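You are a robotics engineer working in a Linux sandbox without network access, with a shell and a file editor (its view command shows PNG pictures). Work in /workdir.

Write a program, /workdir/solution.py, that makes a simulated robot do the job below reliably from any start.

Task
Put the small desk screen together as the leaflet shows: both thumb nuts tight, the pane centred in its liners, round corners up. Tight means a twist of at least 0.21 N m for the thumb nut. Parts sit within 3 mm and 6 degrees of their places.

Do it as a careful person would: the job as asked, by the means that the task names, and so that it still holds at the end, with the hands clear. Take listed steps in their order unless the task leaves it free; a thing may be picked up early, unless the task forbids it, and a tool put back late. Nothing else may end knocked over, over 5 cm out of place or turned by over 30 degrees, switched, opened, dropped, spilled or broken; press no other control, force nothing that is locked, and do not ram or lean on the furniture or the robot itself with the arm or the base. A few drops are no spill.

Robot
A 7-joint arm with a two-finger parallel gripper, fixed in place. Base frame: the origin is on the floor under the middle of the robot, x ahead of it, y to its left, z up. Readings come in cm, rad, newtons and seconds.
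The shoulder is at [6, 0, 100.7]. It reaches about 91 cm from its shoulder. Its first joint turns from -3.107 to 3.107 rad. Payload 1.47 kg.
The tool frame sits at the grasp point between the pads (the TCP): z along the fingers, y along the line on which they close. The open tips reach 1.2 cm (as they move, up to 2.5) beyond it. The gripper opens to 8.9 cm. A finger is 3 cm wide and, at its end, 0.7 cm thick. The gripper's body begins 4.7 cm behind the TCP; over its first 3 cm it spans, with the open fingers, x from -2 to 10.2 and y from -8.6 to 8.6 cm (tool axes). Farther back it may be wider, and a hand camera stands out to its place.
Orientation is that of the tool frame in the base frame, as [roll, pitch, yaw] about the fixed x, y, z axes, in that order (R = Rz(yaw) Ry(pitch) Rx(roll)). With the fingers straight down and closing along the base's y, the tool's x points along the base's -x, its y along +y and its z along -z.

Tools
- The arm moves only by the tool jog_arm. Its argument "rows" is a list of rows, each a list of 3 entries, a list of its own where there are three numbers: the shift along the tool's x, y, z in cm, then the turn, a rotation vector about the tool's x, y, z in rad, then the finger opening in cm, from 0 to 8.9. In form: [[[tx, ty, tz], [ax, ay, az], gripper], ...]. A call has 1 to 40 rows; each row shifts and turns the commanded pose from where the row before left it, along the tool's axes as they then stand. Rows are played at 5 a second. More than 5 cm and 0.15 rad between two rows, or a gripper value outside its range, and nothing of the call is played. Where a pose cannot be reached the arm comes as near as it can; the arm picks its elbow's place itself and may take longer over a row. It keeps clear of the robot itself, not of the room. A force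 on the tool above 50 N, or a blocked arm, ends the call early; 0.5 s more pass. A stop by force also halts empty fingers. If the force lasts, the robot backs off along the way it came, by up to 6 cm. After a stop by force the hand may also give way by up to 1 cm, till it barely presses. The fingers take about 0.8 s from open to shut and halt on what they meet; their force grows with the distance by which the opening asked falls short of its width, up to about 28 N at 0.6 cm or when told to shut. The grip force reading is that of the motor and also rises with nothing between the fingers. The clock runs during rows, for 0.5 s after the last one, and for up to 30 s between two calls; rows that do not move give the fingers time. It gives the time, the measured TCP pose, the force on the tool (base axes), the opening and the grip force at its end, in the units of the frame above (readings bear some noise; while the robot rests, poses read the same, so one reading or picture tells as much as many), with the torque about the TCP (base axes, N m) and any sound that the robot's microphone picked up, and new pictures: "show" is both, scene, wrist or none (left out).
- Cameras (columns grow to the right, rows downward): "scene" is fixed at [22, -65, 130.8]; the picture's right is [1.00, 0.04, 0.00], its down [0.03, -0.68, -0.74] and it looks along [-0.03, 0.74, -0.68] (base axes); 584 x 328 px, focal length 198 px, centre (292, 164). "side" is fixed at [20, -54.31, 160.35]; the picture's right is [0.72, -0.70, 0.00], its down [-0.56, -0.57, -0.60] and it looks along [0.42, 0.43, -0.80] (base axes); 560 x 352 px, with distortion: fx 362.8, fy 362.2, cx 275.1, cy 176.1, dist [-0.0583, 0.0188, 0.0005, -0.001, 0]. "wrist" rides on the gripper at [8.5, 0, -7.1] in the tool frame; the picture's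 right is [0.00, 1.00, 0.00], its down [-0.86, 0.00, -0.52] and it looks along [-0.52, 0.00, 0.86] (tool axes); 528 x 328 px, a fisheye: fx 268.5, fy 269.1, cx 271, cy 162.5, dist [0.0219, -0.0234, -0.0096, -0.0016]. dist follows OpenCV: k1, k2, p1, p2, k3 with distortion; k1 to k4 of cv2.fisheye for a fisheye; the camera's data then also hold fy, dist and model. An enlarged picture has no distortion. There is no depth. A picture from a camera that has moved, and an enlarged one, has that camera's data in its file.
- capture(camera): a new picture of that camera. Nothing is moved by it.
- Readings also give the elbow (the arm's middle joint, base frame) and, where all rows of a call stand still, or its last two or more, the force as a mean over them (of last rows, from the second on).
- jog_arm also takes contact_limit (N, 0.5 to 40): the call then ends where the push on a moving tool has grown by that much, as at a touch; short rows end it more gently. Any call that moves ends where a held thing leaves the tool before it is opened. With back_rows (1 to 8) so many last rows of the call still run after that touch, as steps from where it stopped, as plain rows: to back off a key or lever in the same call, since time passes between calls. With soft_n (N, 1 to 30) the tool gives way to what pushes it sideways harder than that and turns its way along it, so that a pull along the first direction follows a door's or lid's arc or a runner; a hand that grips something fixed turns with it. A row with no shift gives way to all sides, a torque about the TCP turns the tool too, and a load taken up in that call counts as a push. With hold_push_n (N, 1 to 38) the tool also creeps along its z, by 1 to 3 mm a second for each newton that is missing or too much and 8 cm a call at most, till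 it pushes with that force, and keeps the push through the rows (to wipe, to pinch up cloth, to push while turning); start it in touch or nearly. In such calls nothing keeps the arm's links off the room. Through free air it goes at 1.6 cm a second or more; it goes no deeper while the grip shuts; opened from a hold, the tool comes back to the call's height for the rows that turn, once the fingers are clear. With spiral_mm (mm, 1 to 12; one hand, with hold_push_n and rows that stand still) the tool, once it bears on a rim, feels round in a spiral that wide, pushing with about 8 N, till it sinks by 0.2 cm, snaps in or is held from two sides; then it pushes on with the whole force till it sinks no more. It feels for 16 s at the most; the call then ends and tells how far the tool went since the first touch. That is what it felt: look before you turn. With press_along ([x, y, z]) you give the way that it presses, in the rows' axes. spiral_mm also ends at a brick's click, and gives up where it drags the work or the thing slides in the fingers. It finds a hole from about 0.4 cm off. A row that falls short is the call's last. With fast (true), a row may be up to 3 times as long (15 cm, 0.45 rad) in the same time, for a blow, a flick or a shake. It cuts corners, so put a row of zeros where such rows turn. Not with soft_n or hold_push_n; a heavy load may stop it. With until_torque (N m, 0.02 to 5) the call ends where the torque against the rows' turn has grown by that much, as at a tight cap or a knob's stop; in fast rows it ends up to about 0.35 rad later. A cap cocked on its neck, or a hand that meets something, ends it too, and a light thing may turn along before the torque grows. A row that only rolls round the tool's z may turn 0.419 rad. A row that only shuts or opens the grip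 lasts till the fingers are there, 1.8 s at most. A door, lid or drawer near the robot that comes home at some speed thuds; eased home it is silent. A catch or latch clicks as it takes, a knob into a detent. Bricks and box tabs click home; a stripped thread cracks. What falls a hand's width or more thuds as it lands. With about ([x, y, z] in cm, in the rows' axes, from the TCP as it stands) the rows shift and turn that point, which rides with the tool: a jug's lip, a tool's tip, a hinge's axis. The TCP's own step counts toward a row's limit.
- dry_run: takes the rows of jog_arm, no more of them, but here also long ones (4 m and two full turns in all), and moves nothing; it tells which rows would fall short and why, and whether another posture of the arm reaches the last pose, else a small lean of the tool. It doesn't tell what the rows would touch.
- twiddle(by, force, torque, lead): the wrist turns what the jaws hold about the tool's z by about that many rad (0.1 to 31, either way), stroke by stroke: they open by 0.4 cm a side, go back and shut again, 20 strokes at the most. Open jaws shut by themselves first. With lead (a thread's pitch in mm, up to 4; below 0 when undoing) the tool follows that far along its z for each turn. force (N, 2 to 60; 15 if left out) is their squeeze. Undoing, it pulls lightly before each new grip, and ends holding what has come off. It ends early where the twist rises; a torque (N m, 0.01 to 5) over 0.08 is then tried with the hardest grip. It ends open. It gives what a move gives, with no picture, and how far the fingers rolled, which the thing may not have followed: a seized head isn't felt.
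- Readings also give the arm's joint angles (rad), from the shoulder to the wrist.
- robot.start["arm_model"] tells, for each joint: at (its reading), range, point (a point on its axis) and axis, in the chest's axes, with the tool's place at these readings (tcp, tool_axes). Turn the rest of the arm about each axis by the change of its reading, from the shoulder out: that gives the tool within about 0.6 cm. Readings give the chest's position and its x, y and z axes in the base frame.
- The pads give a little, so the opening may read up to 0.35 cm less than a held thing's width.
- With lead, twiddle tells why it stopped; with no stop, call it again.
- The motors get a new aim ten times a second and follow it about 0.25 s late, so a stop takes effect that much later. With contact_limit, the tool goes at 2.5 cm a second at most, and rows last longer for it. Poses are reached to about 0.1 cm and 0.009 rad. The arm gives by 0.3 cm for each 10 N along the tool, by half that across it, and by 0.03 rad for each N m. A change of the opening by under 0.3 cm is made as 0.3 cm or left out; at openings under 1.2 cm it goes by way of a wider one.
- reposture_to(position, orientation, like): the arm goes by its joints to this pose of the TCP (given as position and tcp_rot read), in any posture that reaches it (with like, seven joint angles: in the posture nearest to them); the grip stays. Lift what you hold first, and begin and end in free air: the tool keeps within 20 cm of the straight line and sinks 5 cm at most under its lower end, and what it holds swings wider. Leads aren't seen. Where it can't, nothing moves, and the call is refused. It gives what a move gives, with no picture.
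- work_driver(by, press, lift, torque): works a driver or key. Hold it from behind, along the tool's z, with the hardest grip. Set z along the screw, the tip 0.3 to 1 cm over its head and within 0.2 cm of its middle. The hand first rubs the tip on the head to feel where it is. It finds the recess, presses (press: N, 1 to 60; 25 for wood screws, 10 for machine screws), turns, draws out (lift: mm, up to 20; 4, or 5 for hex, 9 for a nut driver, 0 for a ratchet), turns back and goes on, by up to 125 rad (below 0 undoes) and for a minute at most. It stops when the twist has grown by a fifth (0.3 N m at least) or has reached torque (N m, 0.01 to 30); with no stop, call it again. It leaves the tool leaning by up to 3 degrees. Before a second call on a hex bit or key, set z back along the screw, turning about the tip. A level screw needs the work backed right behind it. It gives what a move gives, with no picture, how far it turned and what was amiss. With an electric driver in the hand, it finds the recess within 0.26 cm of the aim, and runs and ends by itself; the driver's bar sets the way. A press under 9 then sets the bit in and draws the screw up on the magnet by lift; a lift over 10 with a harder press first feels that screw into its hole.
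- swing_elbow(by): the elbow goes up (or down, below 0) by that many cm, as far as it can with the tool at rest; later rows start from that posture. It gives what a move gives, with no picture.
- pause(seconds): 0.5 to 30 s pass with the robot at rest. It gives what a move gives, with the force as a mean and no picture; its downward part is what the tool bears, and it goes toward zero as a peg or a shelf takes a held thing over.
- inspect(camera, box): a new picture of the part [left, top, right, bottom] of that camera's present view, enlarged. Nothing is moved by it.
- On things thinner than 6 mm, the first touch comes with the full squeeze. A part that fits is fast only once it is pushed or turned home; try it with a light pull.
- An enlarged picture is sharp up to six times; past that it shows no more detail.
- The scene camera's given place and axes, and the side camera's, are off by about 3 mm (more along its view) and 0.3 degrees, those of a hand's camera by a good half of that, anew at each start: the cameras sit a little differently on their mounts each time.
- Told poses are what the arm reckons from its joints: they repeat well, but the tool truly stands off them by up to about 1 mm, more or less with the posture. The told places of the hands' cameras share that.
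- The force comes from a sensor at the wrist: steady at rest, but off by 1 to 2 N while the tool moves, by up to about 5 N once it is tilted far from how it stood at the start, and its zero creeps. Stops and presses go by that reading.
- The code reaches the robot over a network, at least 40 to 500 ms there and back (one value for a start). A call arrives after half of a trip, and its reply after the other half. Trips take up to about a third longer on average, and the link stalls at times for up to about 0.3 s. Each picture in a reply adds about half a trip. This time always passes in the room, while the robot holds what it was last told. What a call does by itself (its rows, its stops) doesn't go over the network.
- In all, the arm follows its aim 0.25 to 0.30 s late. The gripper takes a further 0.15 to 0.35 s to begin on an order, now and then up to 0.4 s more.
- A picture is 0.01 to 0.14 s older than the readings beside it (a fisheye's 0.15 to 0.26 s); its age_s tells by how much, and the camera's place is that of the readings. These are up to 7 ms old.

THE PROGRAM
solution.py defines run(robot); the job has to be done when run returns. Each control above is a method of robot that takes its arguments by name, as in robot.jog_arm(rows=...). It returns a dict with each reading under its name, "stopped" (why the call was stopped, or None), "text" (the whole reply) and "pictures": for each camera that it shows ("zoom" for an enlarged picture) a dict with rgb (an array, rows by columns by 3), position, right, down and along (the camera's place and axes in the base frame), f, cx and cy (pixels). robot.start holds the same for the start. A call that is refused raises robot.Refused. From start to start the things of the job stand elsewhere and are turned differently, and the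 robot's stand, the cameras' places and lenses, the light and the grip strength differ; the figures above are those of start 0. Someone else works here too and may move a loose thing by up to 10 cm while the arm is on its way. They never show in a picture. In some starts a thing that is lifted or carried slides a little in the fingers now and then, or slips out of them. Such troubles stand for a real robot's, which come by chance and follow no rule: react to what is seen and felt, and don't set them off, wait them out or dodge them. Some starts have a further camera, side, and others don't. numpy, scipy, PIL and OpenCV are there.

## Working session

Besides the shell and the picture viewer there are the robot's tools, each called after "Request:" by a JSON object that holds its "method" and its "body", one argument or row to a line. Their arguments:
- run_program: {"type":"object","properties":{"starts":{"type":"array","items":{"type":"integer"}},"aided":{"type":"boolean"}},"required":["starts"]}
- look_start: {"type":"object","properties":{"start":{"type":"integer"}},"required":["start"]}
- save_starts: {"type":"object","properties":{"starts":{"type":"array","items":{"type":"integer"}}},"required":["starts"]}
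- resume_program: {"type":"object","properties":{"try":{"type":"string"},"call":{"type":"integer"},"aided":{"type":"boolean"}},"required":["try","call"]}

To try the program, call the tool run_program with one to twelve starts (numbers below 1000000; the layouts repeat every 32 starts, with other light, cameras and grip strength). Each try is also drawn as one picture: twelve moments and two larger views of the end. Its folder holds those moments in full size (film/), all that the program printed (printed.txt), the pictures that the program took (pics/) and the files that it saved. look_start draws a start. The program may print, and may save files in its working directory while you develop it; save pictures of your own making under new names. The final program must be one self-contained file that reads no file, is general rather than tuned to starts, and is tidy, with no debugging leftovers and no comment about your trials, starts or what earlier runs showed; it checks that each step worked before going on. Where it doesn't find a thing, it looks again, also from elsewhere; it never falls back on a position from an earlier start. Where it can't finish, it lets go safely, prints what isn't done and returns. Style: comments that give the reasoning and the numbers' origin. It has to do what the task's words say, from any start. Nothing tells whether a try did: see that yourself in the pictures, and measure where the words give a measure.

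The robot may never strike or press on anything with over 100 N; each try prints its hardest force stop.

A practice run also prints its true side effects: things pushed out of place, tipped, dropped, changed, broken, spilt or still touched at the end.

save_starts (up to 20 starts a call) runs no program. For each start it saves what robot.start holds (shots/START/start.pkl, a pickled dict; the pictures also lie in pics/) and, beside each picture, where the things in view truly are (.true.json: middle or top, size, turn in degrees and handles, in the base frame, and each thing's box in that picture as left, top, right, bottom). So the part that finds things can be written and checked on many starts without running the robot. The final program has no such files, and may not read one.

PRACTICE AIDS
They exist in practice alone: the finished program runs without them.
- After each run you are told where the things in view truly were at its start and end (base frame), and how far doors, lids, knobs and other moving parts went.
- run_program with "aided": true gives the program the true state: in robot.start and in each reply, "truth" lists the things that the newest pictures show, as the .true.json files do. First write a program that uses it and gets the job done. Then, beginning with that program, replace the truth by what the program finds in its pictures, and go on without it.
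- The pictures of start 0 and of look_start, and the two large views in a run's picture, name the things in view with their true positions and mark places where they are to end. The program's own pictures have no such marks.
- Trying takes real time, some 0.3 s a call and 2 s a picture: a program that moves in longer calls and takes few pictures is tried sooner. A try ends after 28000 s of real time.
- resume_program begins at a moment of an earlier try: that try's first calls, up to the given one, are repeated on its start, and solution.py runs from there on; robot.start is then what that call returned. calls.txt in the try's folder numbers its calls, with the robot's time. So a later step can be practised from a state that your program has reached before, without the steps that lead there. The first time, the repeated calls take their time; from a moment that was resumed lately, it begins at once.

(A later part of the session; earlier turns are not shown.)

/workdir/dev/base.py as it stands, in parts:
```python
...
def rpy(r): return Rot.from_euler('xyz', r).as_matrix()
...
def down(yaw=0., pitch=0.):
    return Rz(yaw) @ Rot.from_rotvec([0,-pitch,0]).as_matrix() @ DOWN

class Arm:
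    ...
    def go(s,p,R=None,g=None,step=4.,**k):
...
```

Request:
{"method": "run_program", "body": {
  "starts": [0],
  "aided": true
}}

```text
start 0: the program ran to its end; ended at 14 s after 20 calls; force stops 0; side effects: none; picture: runs/003_start0/film.png
truly, at the start (base frame, cm): screen foot plate middle [67.2, -21.6, 76.5], turned -65.0 degrees; screen clamp middle [71.8, 20.1, 78.6], turned -84.0 degrees; clamp liner middle [61.8, 22.3, 77.6], turned -78.0 degrees; screen clamp middle [71.9, 11.1, 78.6], turned -95.0 degrees; clamp liner middle [61.8, 17.3, 77.6], turned -110.0 degrees; frosted pane middle [62.0, -48.5, 84.7], turned 4.0 degrees; thumb nut middle [61.9, 11.8, 76.2], turned -90.0 degrees; thumb nut middle [61.9, 6.6, 76.2], turned -90.0 degrees; parts tray middle [68.3, 14.3, 75.5], turned -90.0 degrees
truly, at the end (base frame, cm): screen foot plate middle [67.2, -21.6, 76.5], turned -65.0 degrees; screen clamp middle [71.8, 20.1, 78.6], turned -84.0 degrees; clamp liner middle [61.8, 22.3, 77.6], turned -78.0 degrees; screen clamp middle [71.9, 11.1, 78.6], turned -95.0 degrees; clamp liner middle [61.8, 17.3, 77.6], turned -110.0 degrees; frosted pane middle [62.0, -48.5, 84.7], turned 4.0 degrees; thumb nut middle [61.9, 11.8, 76.2], turned -90.0 degrees; thumb nut middle [61.9, 6.6, 76.2], turned -90.0 degrees; parts tray middle [68.3, 14.3, 75.5], turned -90.0 degrees; leaflet middle [91.7, -13.9, 88.3], turned -91.0 degrees
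([-0.0044,  1.    , -0.0044]), 'down': array([0.6663, 0.0061, 0.7457]), 'along': array([ 7.457e-01,  3.000e-04, -6.663e-01]), 'f': 893.1, 'cx': 531.3, 'cy': 177.5, 'age_s': 0.199}
{'position': array([ 61.79, -15.04, 107.26]), 'right': array([-0.0043,  1.    , -0.0044]), 'down': array([0.6663, 0.0061, 0.7457]), 'along': array([ 7.457e-01,  3.000e-04, -6.664e-01]), 'f': 914.4, 'cx': 38.5, 'cy': 177.2, 'age_s': 0.209}
go [ 64 -21  95] | t: 8.2; position: [63.95, -20.87, 95.06]; tcp_rot: [3.138, 0.0, -3.14]; wrist_force: [0.0, 0.4, -0.1]; wrist_torque: [-0.03, 0.01, 0.0]; width: 8.89; grip_force: 0.1; joint angles: [2.053, -0.887, -1.908, 1.332, -0.824, 1.471, -3.06]; elbow: [21.39, -18.81, 117.9]; joints allow a turn about the tool's z of: [6.283, 0.0]; chest position: [0.02, 0.02, 100.71]; chest axes: [[1.0, 0.0, 0.0], [0.0, 1.0, -0.0001], [0.0, 0.0001, 1.0]]
taken
{'position': array([ 55.48, -21.07, 102.06]), 'right': array([-6.0e-04,  1.0e+00,  1.5e-03]), 'down': array([ 8.566e-01, -3.000e-04,  5.160e-01]), 'along': array([ 0.516 ,  0.0017, -0.8566]), 'f': 524.2, 'cx': 266.4, 'cy': 293.4, 'age_s': 0.201}
go [64 14 95] | t: 11.8; position: [63.95, 13.98, 94.98]; tcp_rot: [3.14, -0.002, -3.142]; wrist_force: [0.3, 0.0, -0.1]; wrist_torque: [0.01, 0.05, 0.0]; width: 8.89; grip_force: 0.1; joint angles: [2.555, -0.833, -1.885, 1.45, -0.789, 1.426, -2.459]; elbow: [27.7, -8.4, 119.19]; joints allow a turn about the tool's z of: [5.76, -0.698]; chest position: [0.02, 0.01, 100.71]; chest axes: [[1.0, 0.0, 0.0], [0.0, 1.0, 0.0], [0.0, 0.0, 1.0]]
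taken
{'position': array([ 55.46,  13.92, 102.07]), 'right': array([-5.e-04,  1.e+00,  9.e-04]), 'down': array([ 0.8564, -0.    ,  0.5164]), 'along': array([ 0.5164,  0.0011, -0.8564]), 'f': 524.2, 'cx': 266.4, 'cy': 293.4, 'age_s': 0.212}
go [66 14 88] | t: 13.4; position: [65.93, 13.96, 88.0]; tcp_rot: [3.14, -0.002, -3.142]; wrist_force: [0.3, 0.3, -0.2]; wrist_torque: [-0.03, 0.05, 0.0]; width: 8.89; grip_force: 0.1; joint angles: [2.615, -0.935, -1.984, 1.45, -0.862, 1.318, -2.45]; elbow: [29.9, -8.38, 116.39]; joints allow a turn about the tool's z of: [5.76, -0.698]; chest position: [0.02, 0.01, 100.71]; chest axes: [[1.0, 0.0, 0.0], [0.0, 1.0, 0.0], [0.0, 0.0, 1.0]]
taken
{'position': array([57.42, 13.81, 95.07]), 'right': array([-5.e-04,  1.e+00,  6.e-04]), 'down': array([8.564e-01, 1.000e-04, 5.164e-01]), 'along': array([ 5.164e-01,  8.000e-04, -8.564e-01]), 'f': 524.2, 'cx': 266.4, 'cy': 293.4, 'age_s': 0.197}
```

```bash
cd /workdir; ls -R runs/003_start0 | head -80; cat runs/003_start0/calls.txt; head -c 3000 runs/003_start0/printed.txt
```

```text
runs/003_start0:
P.pkl
calls.txt
film
film.png
pics
printed.txt
solution.py

runs/003_start0/film:
00_0s.png
01_0s.png
02_6s.png
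03_6s.png
04_6s.png
05_6s.png
06_12s.png
07_12s.png
08_12s.png
09_12s.png
10_14s.png
11_14s.png

runs/003_start0/pics:
000_scene.json
000_scene.png
000_side.json
000_side.png
000_wrist.json
000_wrist.png
003_wrist.json
003_wrist.png
004_zoom.json
004_zoom.png
007_wrist.json
007_wrist.png
008_zoom.json
008_zoom.png
009_zoom.json
009_zoom.png
010_zoom.json
010_zoom.png
011_zoom.json
011_zoom.png
012_zoom.json
012_zoom.png
014_wrist.json
014_wrist.png
015_zoom.json
015_zoom.png
018_wrist.json
018_wrist.png
019_zoom.json
019_zoom.png
021_wrist.json
021_wrist.png
022_zoom.json
022_zoom.png
1 1.9 s jog_arm
2 3.9 s jog_arm
3 4.0 s capture
4 4.2 s inspect
5 5.5 s jog_arm
6 5.7 s capture
7 5.8 s inspect
8 6.0 s inspect
9 6.2 s inspect
10 6.4 s inspect
11 6.6 s inspect
12 8.2 s jog_arm
13 8.3 s capture
14 8.5 s inspect
15 11.8 s jog_arm
16 11.9 s capture
17 12.1 s inspect
18 13.4 s jog_arm
19 13.6 s capture
20 13.8 s inspect
go [ 45   0 110] | t: 1.9; position: [44.99, -0.06, 109.98]; tcp_rot: [3.14, -0.002, -3.141]; wrist_force: [0.3, 0.1, -0.1]; wrist_torque: [-0.01, 0.04, 0.01]; width: 8.89; grip_force: 0.0; joint angles: [0.984, -0.447, -0.766, 1.95, -0.302, 1.527, -2.857]; elbow: [3.9, -9.68, 128.78]; joints allow a turn about the tool's z of: [6.283, -1.047]; chest position: [0.02, 0.01, 100.71]; chest axes: [[1.0, 0.0, 0.0], [0.0, 1.0, 0.0], [0.0, 0.0, 1.0]]
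go [ 66 -15 100] | t: 3.9; position: [65.98, -14.89, 99.99]; tcp_rot: [3.141, 0.443, -3.14]; wrist_force: [-1.1, 0.7, 0.1]; wrist_torque: [-0.08, -0.14, -0.03]; width: 8.89; grip_force: 0.0; joint angles: [1.723, -0.644, -1.749, 1.82, -0.761, 0.829, -2.934]; elbow: [13.89, -17.31, 123.61]; joints allow a turn about the tool's z of: [6.283, -0.175]; chest position: [0.03, 0.01, 100.71]; chest axes: [[1.0, 0.0, 0.0], [0.0, 1.0, 0.0], [0.0, 0.0, 1.0]]
taken
{'position': array([ 55.25, -15.06, 102.66]), 'right': array([-5.0e-04,  1.0e+00, -3.3e-03]), 'down': array([0.5468, 0.0031, 0.8373]), 'along': array([ 0.8373, -0.0014, -0.5468]), 'f': 444.1, 'cx': 278.1, 'cy': 311.9, 'age_s': 0.214}
go [ 72 -15 103] | t: 5.5; position: [72.02, -14.94, 102.96]; tcp_rot: [-3.14, 0.295, -3.138]; wrist_force: [-0.8, 0.1, 0.2]; wrist_torque: [-0.01, -0.1, 0.0]; width: 8.89; grip_force: 0.1; joint angles: [2.187, -0.792, -1.953, 1.26, -0.761, 1.239, -3.009]; elbow: [22.79, -15.3, 119.89]; joints allow a turn about the tool's z of: [6.283, -0.175]; chest position: [0.03, 0.01, 100.71]; chest axes: [[1.0, 0.0001, 0.0], [-0.0001, 1.0, 0.0], [0.0, 0.0, 1.0]]
taken
{'position': array([ 61.79, -15.05, 107.25]), 'right': array([-0.0041,  1.    , -0.0041]), 'down': array([0.6666, 0.0057, 0.7454]), 'along': array([ 7.454e-01,  3.000e-04, -6.666e-01]), 'f': 444.1, 'cx': 278.1, 'cy': 311.9, 'age_s': 0.215}
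{'position': array([ 61.79, -15.05, 107.26]), 'right': array([-0.004 ,  1.    , -0.0043]), 'down': array([0.6664, 0.0058, 0.7456]), 'along': array([ 7.456e-01,  1.000e-04, -6.664e-01]), 'f': 847.9, 'cx': 531.1, 'cy': 529.5, 'age_s': 0.205}
{'position': array([ 61.79, -15.05, 107.26]), 'right': array([-0.0042,  1.    , -0.0044]), 'down': array([0.6663, 0.006 , 0.7456]), 'along': array([ 7.457e-01,  2.000e-04, -6.664e-01]), 'f': 871.3, 'cx': 37.9, 'cy': 532.3, 'age_s': 0.209}
{'position': array([ 61.79, -15.04, 107.26]), 'right': array([-0.0044,  1.    , -0.0044]), 'down': array([0.6663, 0.0061, 0.7457]), 'along': array([ 7.457e-01,  3.000e-04, -6.663e-01]), 'f': 893.1, 'cx': 531.3, 'cy': 177.5, 'age_s': 0.199}
{'position': array([ 61.79, -15.04, 107.26]), 'right': array([-0.0043,  1.    , -0.0044]), 'down': array([0.6663, 0.0061, 0.7457]), 'along': array([ 7.457e-01,  3.000e-04, -6.664e-01]), 'f': 914.4, 'cx': 38.5, 'cy': 177.2, 'age_s': 0.209}
go [ 64 -21  95] | t: 8.2; position: [63.95, -20.87, 95.06]; tcp_rot: [3.138, 0.0, -3.14]; wrist_force: [0.0, 0.4, -0.1]; wrist_torque: [-0.03, 0.01, 0.0]; width: 8.89; grip_force: 0.1; joint angl
```

View /workdir/runs/003_start0/film.png

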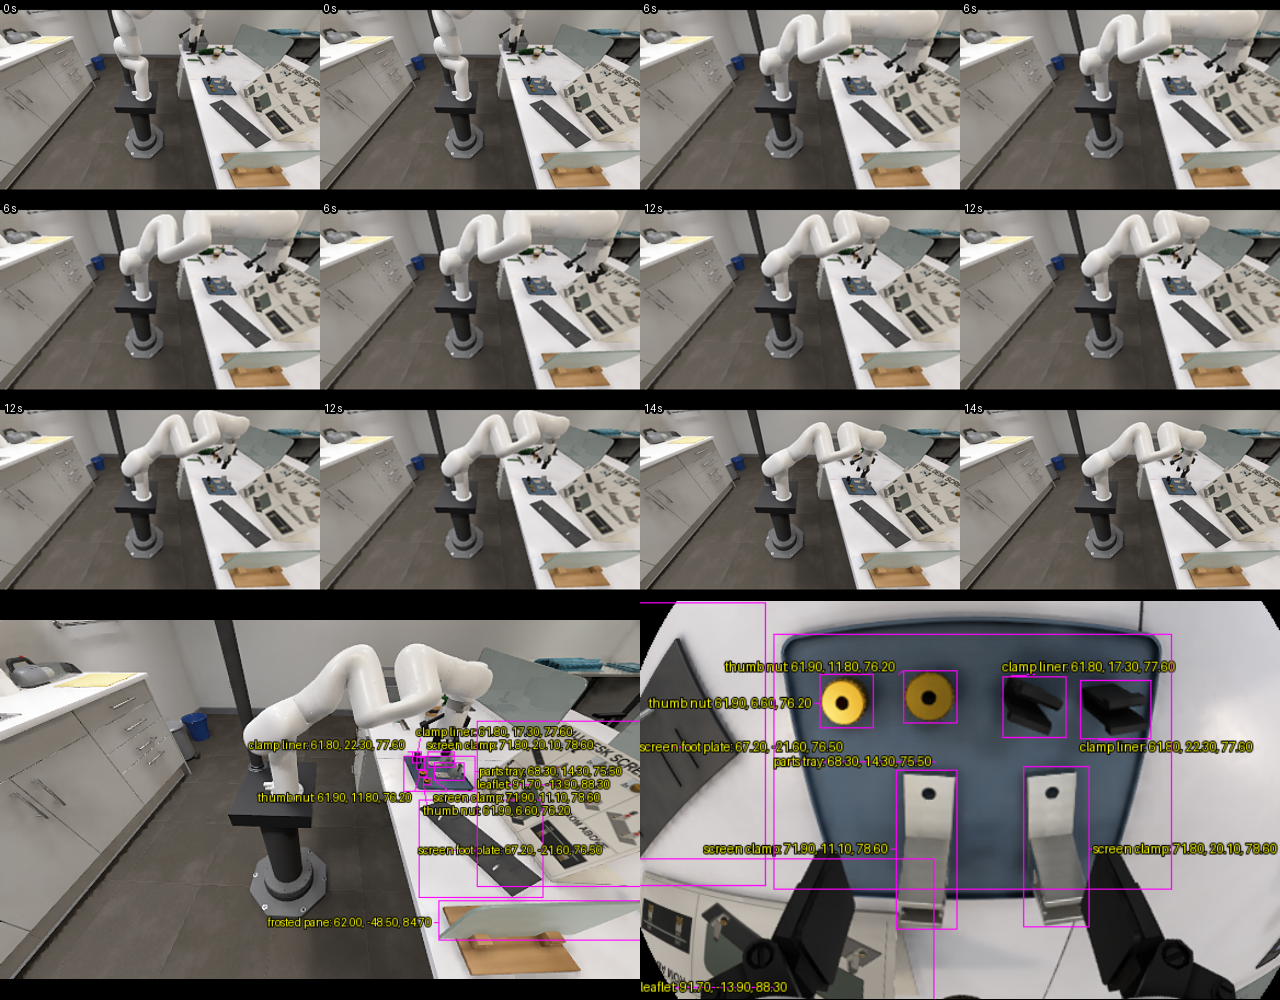

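```bash
cd /workdir; python3 - <<'E'
from PIL import Image
d='runs/003_start0/pics/'
for f in ['004','008','009','010','011','012','015','019','022']: print(f,Image.open(d+f+'_zoom.png').size)
W=Image.new('RGB',(1400,1800))
W.paste(Image.open(d+'008_zoom.png').rotate(180).resize((1056,782),Image.LANCZOS),(0,0))
for j,f in enumerate(['012','011','010','009']):
    im=Image.open(d+f+'_zoom.png').rotate(180); im=im.resize((700,int(im.size[1]*700/im.size[0])),Image.LANCZOS)
    W.paste(im,((j%2)*700,790+(j//2)*500))
W.save('v.png')
E
```

```text
004 (528, 528)
008 (528, 528)
009 (528, 528)
010 (528, 528)
011 (528, 528)
012 (528, 528)
015 (528, 528)
019 (528, 528)
022 (528, 528)
```

View /workdir/v.png

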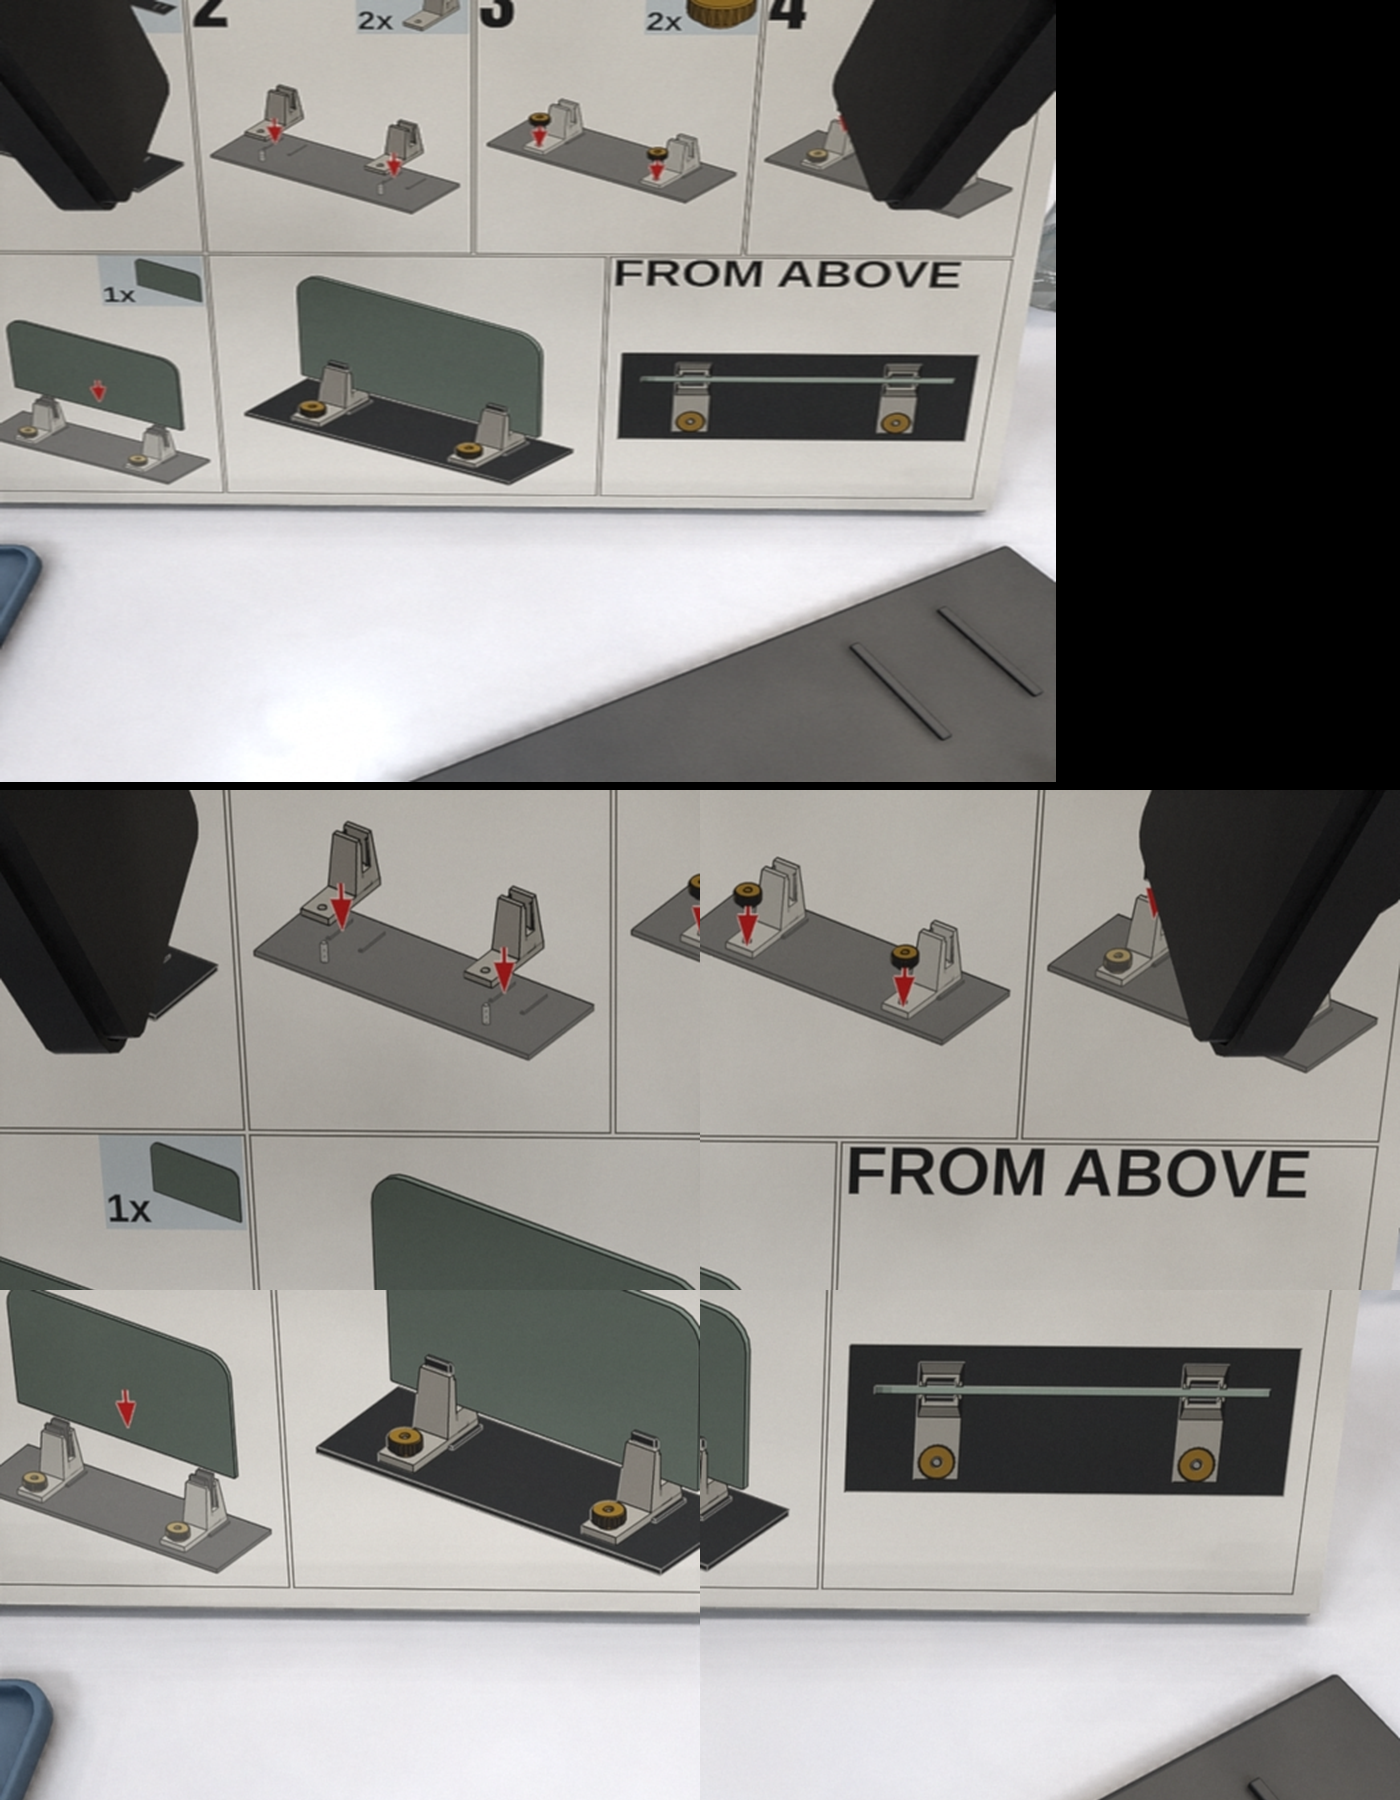

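```bash
cd /workdir; python3 - <<'E'
from PIL import Image
d='runs/003_start0/pics/'
W=Image.new('RGB',(1600,1600))
for j,f in enumerate(['004','015','019','022']):
    im=Image.open(d+f+'_zoom.png').rotate(180).resize((800,800),Image.LANCZOS)
    W.paste(im,((j%2)*800,(j//2)*800))
W.save('v.png')
E
```

```text
(no output)
```

View /workdir/v.png

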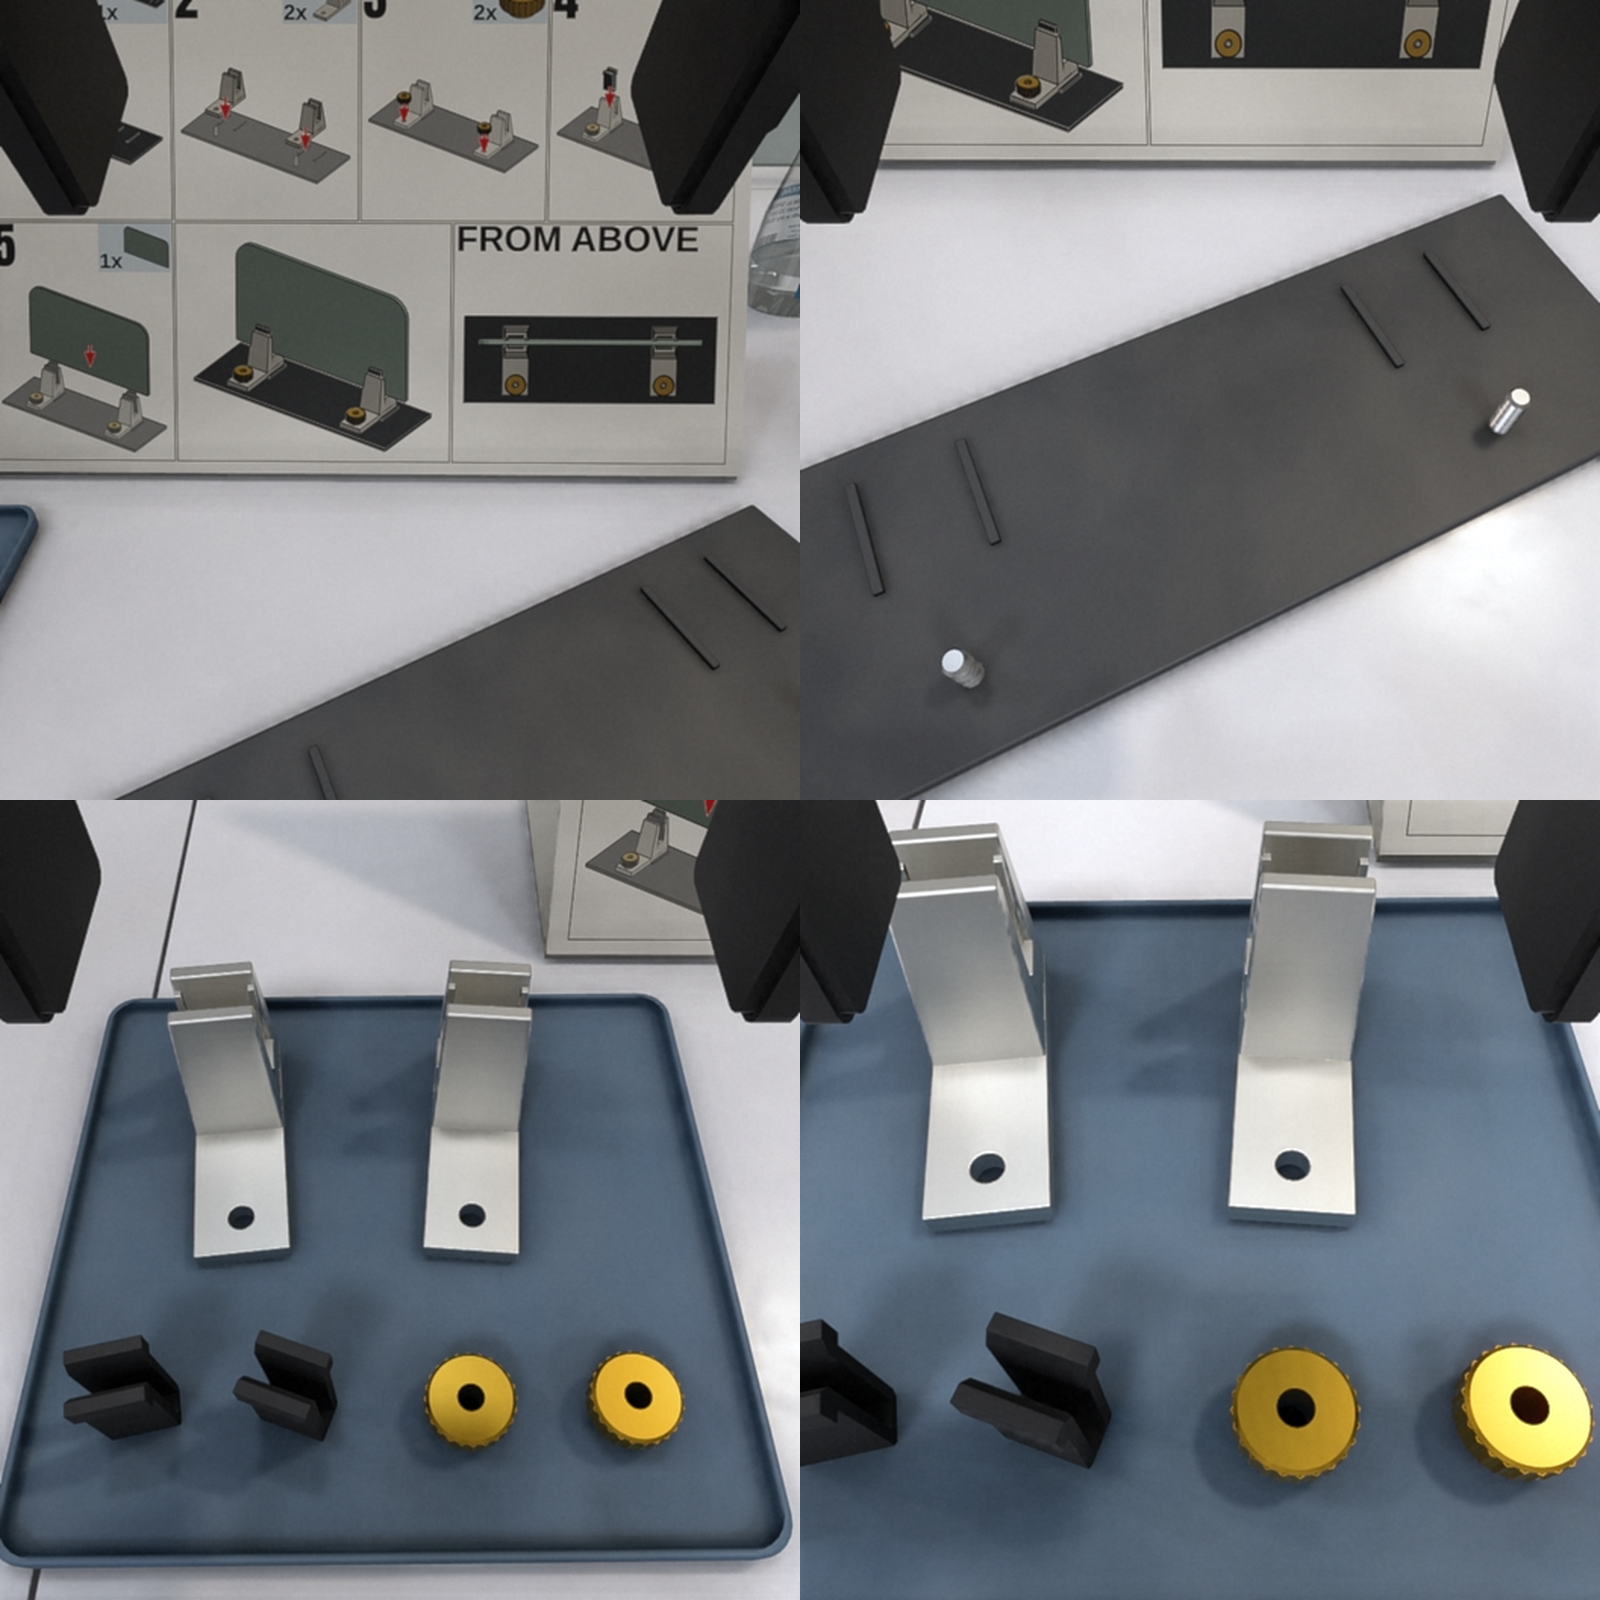

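```bash
cd /workdir; cat >> dev/base.py <<'E'

CAM_P=np.array([8.5,0,-7.1]); CAM_A=np.array([-0.517,0,0.856])
def project(c,X):
    X=np.atleast_2d(X).astype(float)-c['position']
    x=X@c['right'];y=X@c['down'];z=X@c['along']
    if c.get('model')=='fisheye':
        r=np.hypot(x,y);th=np.arctan2(r,z);k=c['dist']
        td=th*(1+k[0]*th**2+k[1]*th**4+k[2]*th**6+k[3]*th**8);s=td/np.maximum(r,1e-9)
        return np.c_[c['f']*x*s+c['cx'],c['fy']*y*s+c['cy']]
    return np.c_[c['f']*x/z+c['cx'],c.get('fy',c['f'])*y/z+c['cy']]
def view_pose(target,yaw,pitch,dist,off=0.):
    R=down(yaw,pitch); a=Rot.from_rotvec([0,off,0]).apply(CAM_A)
    return np.array(target)-R@(CAM_P+a*dist),R
E
cat dev/base.py > solution.py; cat >> solution.py <<'E'
def run(robot):
    a=Arm(robot); P=[]
    def zoom(tag,X,rad):
        R=rpy(a.last['tcp_rot']);c=dict(robot.start['pictures']['wrist'])
        c['position']=np.array(a.last['position'])+R@CAM_P;c['along']=R@CAM_A;c['right']=R[:,1];c['down']=np.cross(c['along'],c['right'])
        u,v=project(c,X)[0];h=max(44,268*rad/np.linalg.norm(np.array(X)-c['position']))
        b=[int(max(0,u-h)),int(max(0,v-h)),int(min(528,u+h)),int(min(328,v+h))]
        o=robot.inspect(camera='wrist',box=b); p=o['pictures']['zoom'];p['tag']=tag;p['tcp']=(a.last['position'],a.last['tcp_rot']);p['box']=b;P.append(p)
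    def look(T,yaw,pitch,d,off=0):
        p,R=view_pose(T,yaw,pitch,d,off)
        if abs(Rot.from_matrix(a.R.T@R).magnitude())>.8:
            a.go([a.p[0],a.p[1],max(a.p[2],95)]);a.go([p[0],p[1],max(p[2],95)],R)
        a.go(p,R); robot.pause(seconds=.5)
    C=[71.9,11.1,78.6];C2=[71.8,20.1,78.6];L=[61.8,17.3,77.6];L2=[61.8,22.3,77.6];N=[61.9,11.8,76.2]
    a.go([55,10,100])
    for yaw,pitch,d in [(0,0.6,22),(0,0,20),(0,-0.5,19),(0.8,0.3,20),(1.5,0.6,22),(1.5,0,19),(1.5,-0.5,19)]:
        look([67,13,78.5],yaw,pitch,d)
        zoom('clamp',C,6);zoom('top',[73.8,10.9,81],2.5);zoom('liner',L,3);zoom('nut',N,2)
    a.go([a.p[0],a.p[1],97]);a.go([60,20,97],down(0,0))
    for yaw,pitch,d in [(-0.8,0.3,20),(-1.5,0.6,20)]:
        look([65,21,78.5],yaw,pitch,d)
        zoom('clamp2',C2,6);zoom('liner2',L2,3)
    a.go([a.p[0],a.p[1],97]);a.go([60,0,97],down(0,0))
    ax=np.array([np.cos(np.radians(-65)),np.sin(np.radians(-65)),0]);ay=np.array([-ax[1],ax[0],0]);PC=np.array([67.2,-21.6,75.5])
    for s in (-1,1):
        for yaw,pitch,d in [(0.4,0.5,22),(0.4,-0.3,20),(-0.3,0,20)]:
            T=PC+s*10*ax
            look(T+[0,0,1],yaw,pitch,d)
            zoom('plate',T,8);zoom('stud',T-ay*3.4+[0,0,1.2],2)
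    a.go([60,-25,105],down(0,0))
    for yaw,pitch,d in [(0,0,34),(-0.7,0.3,36),(-1.5,0.2,36)]:
        T=np.array([62,-48.5,86]);p,R=view_pose(T,yaw,pitch,d);a.go(p,R);robot.pause(seconds=.5)
        zoom('pane',T,19);zoom('paneA',T+[-13,-1,5],5);zoom('paneB',T+[13,1,5],5);zoom('stand',T+[0,0,-8],12)
    pickle.dump(P,open('P.pkl','wb'))
E
```

```text
(no output)
```

Request:
{"method": "run_program", "body": {
  "starts": [0],
  "aided": true
}}

```text
start 0: the program crashed; ended at 68 s after 80 calls; force stops 2, the hardest at 65 N; side effects: none; picture: runs/004_start0/film.png
truly, at the start (base frame, cm): screen foot plate middle [67.2, -21.6, 76.5], turned -65.0 degrees; screen clamp middle [71.8, 20.1, 78.6], turned -84.0 degrees; clamp liner middle [61.8, 22.3, 77.6], turned -78.0 degrees; screen clamp middle [71.9, 11.1, 78.6], turned -95.0 degrees; clamp liner middle [61.8, 17.3, 77.6], turned -110.0 degrees; frosted pane middle [62.0, -48.5, 84.7], turned 4.0 degrees; thumb nut middle [61.9, 11.8, 76.2], turned -90.0 degrees; thumb nut middle [61.9, 6.6, 76.2], turned -90.0 degrees; parts tray middle [68.3, 14.3, 75.5], turned -90.0 degrees
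truly, at the end (base frame, cm): screen foot plate middle [67.2, -21.6, 76.5], turned -65.0 degrees; screen clamp middle [71.8, 20.1, 78.6], turned -84.0 degrees; clamp liner middle [61.8, 22.3, 77.6], turned -78.0 degrees; screen clamp middle [71.9, 11.1, 78.6], turned -95.0 degrees; clamp liner middle [61.8, 17.3, 77.6], turned -110.0 degrees; frosted pane middle [62.0, -48.5, 84.7], turned 4.0 degrees; thumb nut middle [61.9, 11.8, 76.2], turned -90.0 degrees; thumb nut middle [61.9, 6.6, 76.2], turned -90.0 degrees; parts tray middle [68.3, 14.3, 75.5], turned -90.0 degrees; pane stand middle [62.0, -48.5, 77.2], turned -86.0 degrees
76, 75.2]; tcp_rot: [2.309, 0.332, 1.866]; wrist_force: [-1.6, 1.6, -0.2]; wrist_torque: [-0.14, -0.17, -0.17]; width: 8.89; grip_force: 0.0; joint angles: [-2.367, 1.527, 0.792, 2.986, -3.058, 0.796, -1.0]; elbow: [-12.39, -23.32, 98.29]; out of reach, approached as far as the arm can: row 2 (row 2: joint 5 at its end (1 is at the shoulder); short by 3.1 cm and 0.122 rad); joints allow a turn about the tool's z of: [0.175, -2.094]; chest position: [0.02, 0.01, 100.71]; chest axes: [[1.0, 0.0, 0.0], [0.0, 1.0, 0.0], [0.0, 0.0, 1.0]]; stops so far: 2, the hardest at 65 N
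go [ 63.92 -33.84  85.42] | t: 63.2; position: [39.25, -0.32, 74.64]; tcp_rot: [2.313, 0.321, 1.869]; wrist_force: [-2.2, 1.1, 0.0]; wrist_torque: [-0.1, -0.21, -0.13]; width: 8.89; grip_force: 0.1; joint angles: [-2.409, 1.639, 0.716, 2.967, -3.054, 0.834, -1.124]; elbow: [-13.22, -22.01, 94.79]; out of reach, approached as far as the arm can: row 1 (row 1: joint 5 at its end (1 is at the shoulder); short by 2.2 cm and 0.0 rad); joints allow a turn about the tool's z of: [0.175, -2.269]; chest position: [0.02, 0.01, 100.71]; chest axes: [[1.0, 0.0, 0.0], [0.0, 1.0, 0.0], [0.0, 0.0, 1.0]]; stops so far: 2, the hardest at 65 N
go [ 72.53 -30.19  86.62] | t: 66.5; position: [44.42, -8.25, 75.3]; tcp_rot: [2.337, -0.235, 2.451]; wrist_force: [0.9, -0.7, -0.7]; wrist_torque: [0.16, 0.02, 0.11]; width: 8.89; grip_force: 0.0; joint angles: [-2.063, 1.466, 1.208, 2.436, -0.984, 0.74, -2.426]; elbow: [-3.5, -28.2, 101.91]; joints allow a turn about the tool's z of: [6.283, -0.698]; chest position: [0.02, 0.01, 100.71]; chest axes: [[1.0, 0.0, 0.0], [0.0, 1.0, 0.0], [0.0, 0.0, 1.0]]; stops so far: 2, the hardest at 65 N
Traceback (most recent call last):
  File "solution.py", line 70, in run
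    zoom('plate',T,8);zoom('stud',T-ay*3.4+[0,0,1.2],2)
    ~~~~^^^^^^^^^^^^^
  File "solution.py", line 49, in zoom
    o=robot.inspect(camera='wrist',box=b); p=o['pictures']['zoom'];p['tag']=tag;p['tcp']=(a.last['position'],a.last['tcp_rot']);p['box']=b;P.append(p)
Refused: 375 is not a number from 0 to 328
```

```bash
cd /workdir; cat > dev/mont.py <<'E'
import sys,pickle,numpy as np,cv2
def mont(ims,out='/workdir/v.png',cols=4,size=None,labels=None):
    if size: ims=[cv2.resize(i,(size,int(size*i.shape[0]/i.shape[1])),interpolation=cv2.INTER_CUBIC if size>i.shape[1] else cv2.INTER_AREA) for i in ims]
    h=max(i.shape[0] for i in ims);w=max(i.shape[1] for i in ims);rows=(len(ims)+cols-1)//cols
    W=np.zeros((rows*h,cols*w,3),np.uint8)
    for k,i in enumerate(ims):
        y,x=(k//cols)*h,(k%cols)*w;W[y:y+i.shape[0],x:x+i.shape[1]]=i
        if labels is not None: cv2.putText(W,str(labels[k]),(x+4,y+16),0,.55,(255,0,0),2)
    cv2.imwrite(out,W[:,:,::-1])
if __name__=='__main__':
    P=pickle.load(open(sys.argv[1],'rb'));tags=sys.argv[2].split(',')
    I=[k for k,p in enumerate(P) if p['tag'] in tags]
    mont([P[k]['rgb'] for k in I],labels=I,cols=int(sys.argv[3]) if len(sys.argv)>3 else 4)
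E
ls runs; python3 dev/mont.py runs/004_start0/P.pkl clamp,clamp2,top
```

```text
003_start0
004_start0Traceback (most recent call last):
  File "/workdir/dev/mont.py", line 11, in <module>
    P=pickle.load(open(sys.argv[1],'rb'));tags=sys.argv[2].split(',')
                  ~~~~^^^^^^^^^^^^^^^^^^
FileNotFoundError: [Errno 2] No such file or directory: 'runs/004_start0/P.pkl'
```

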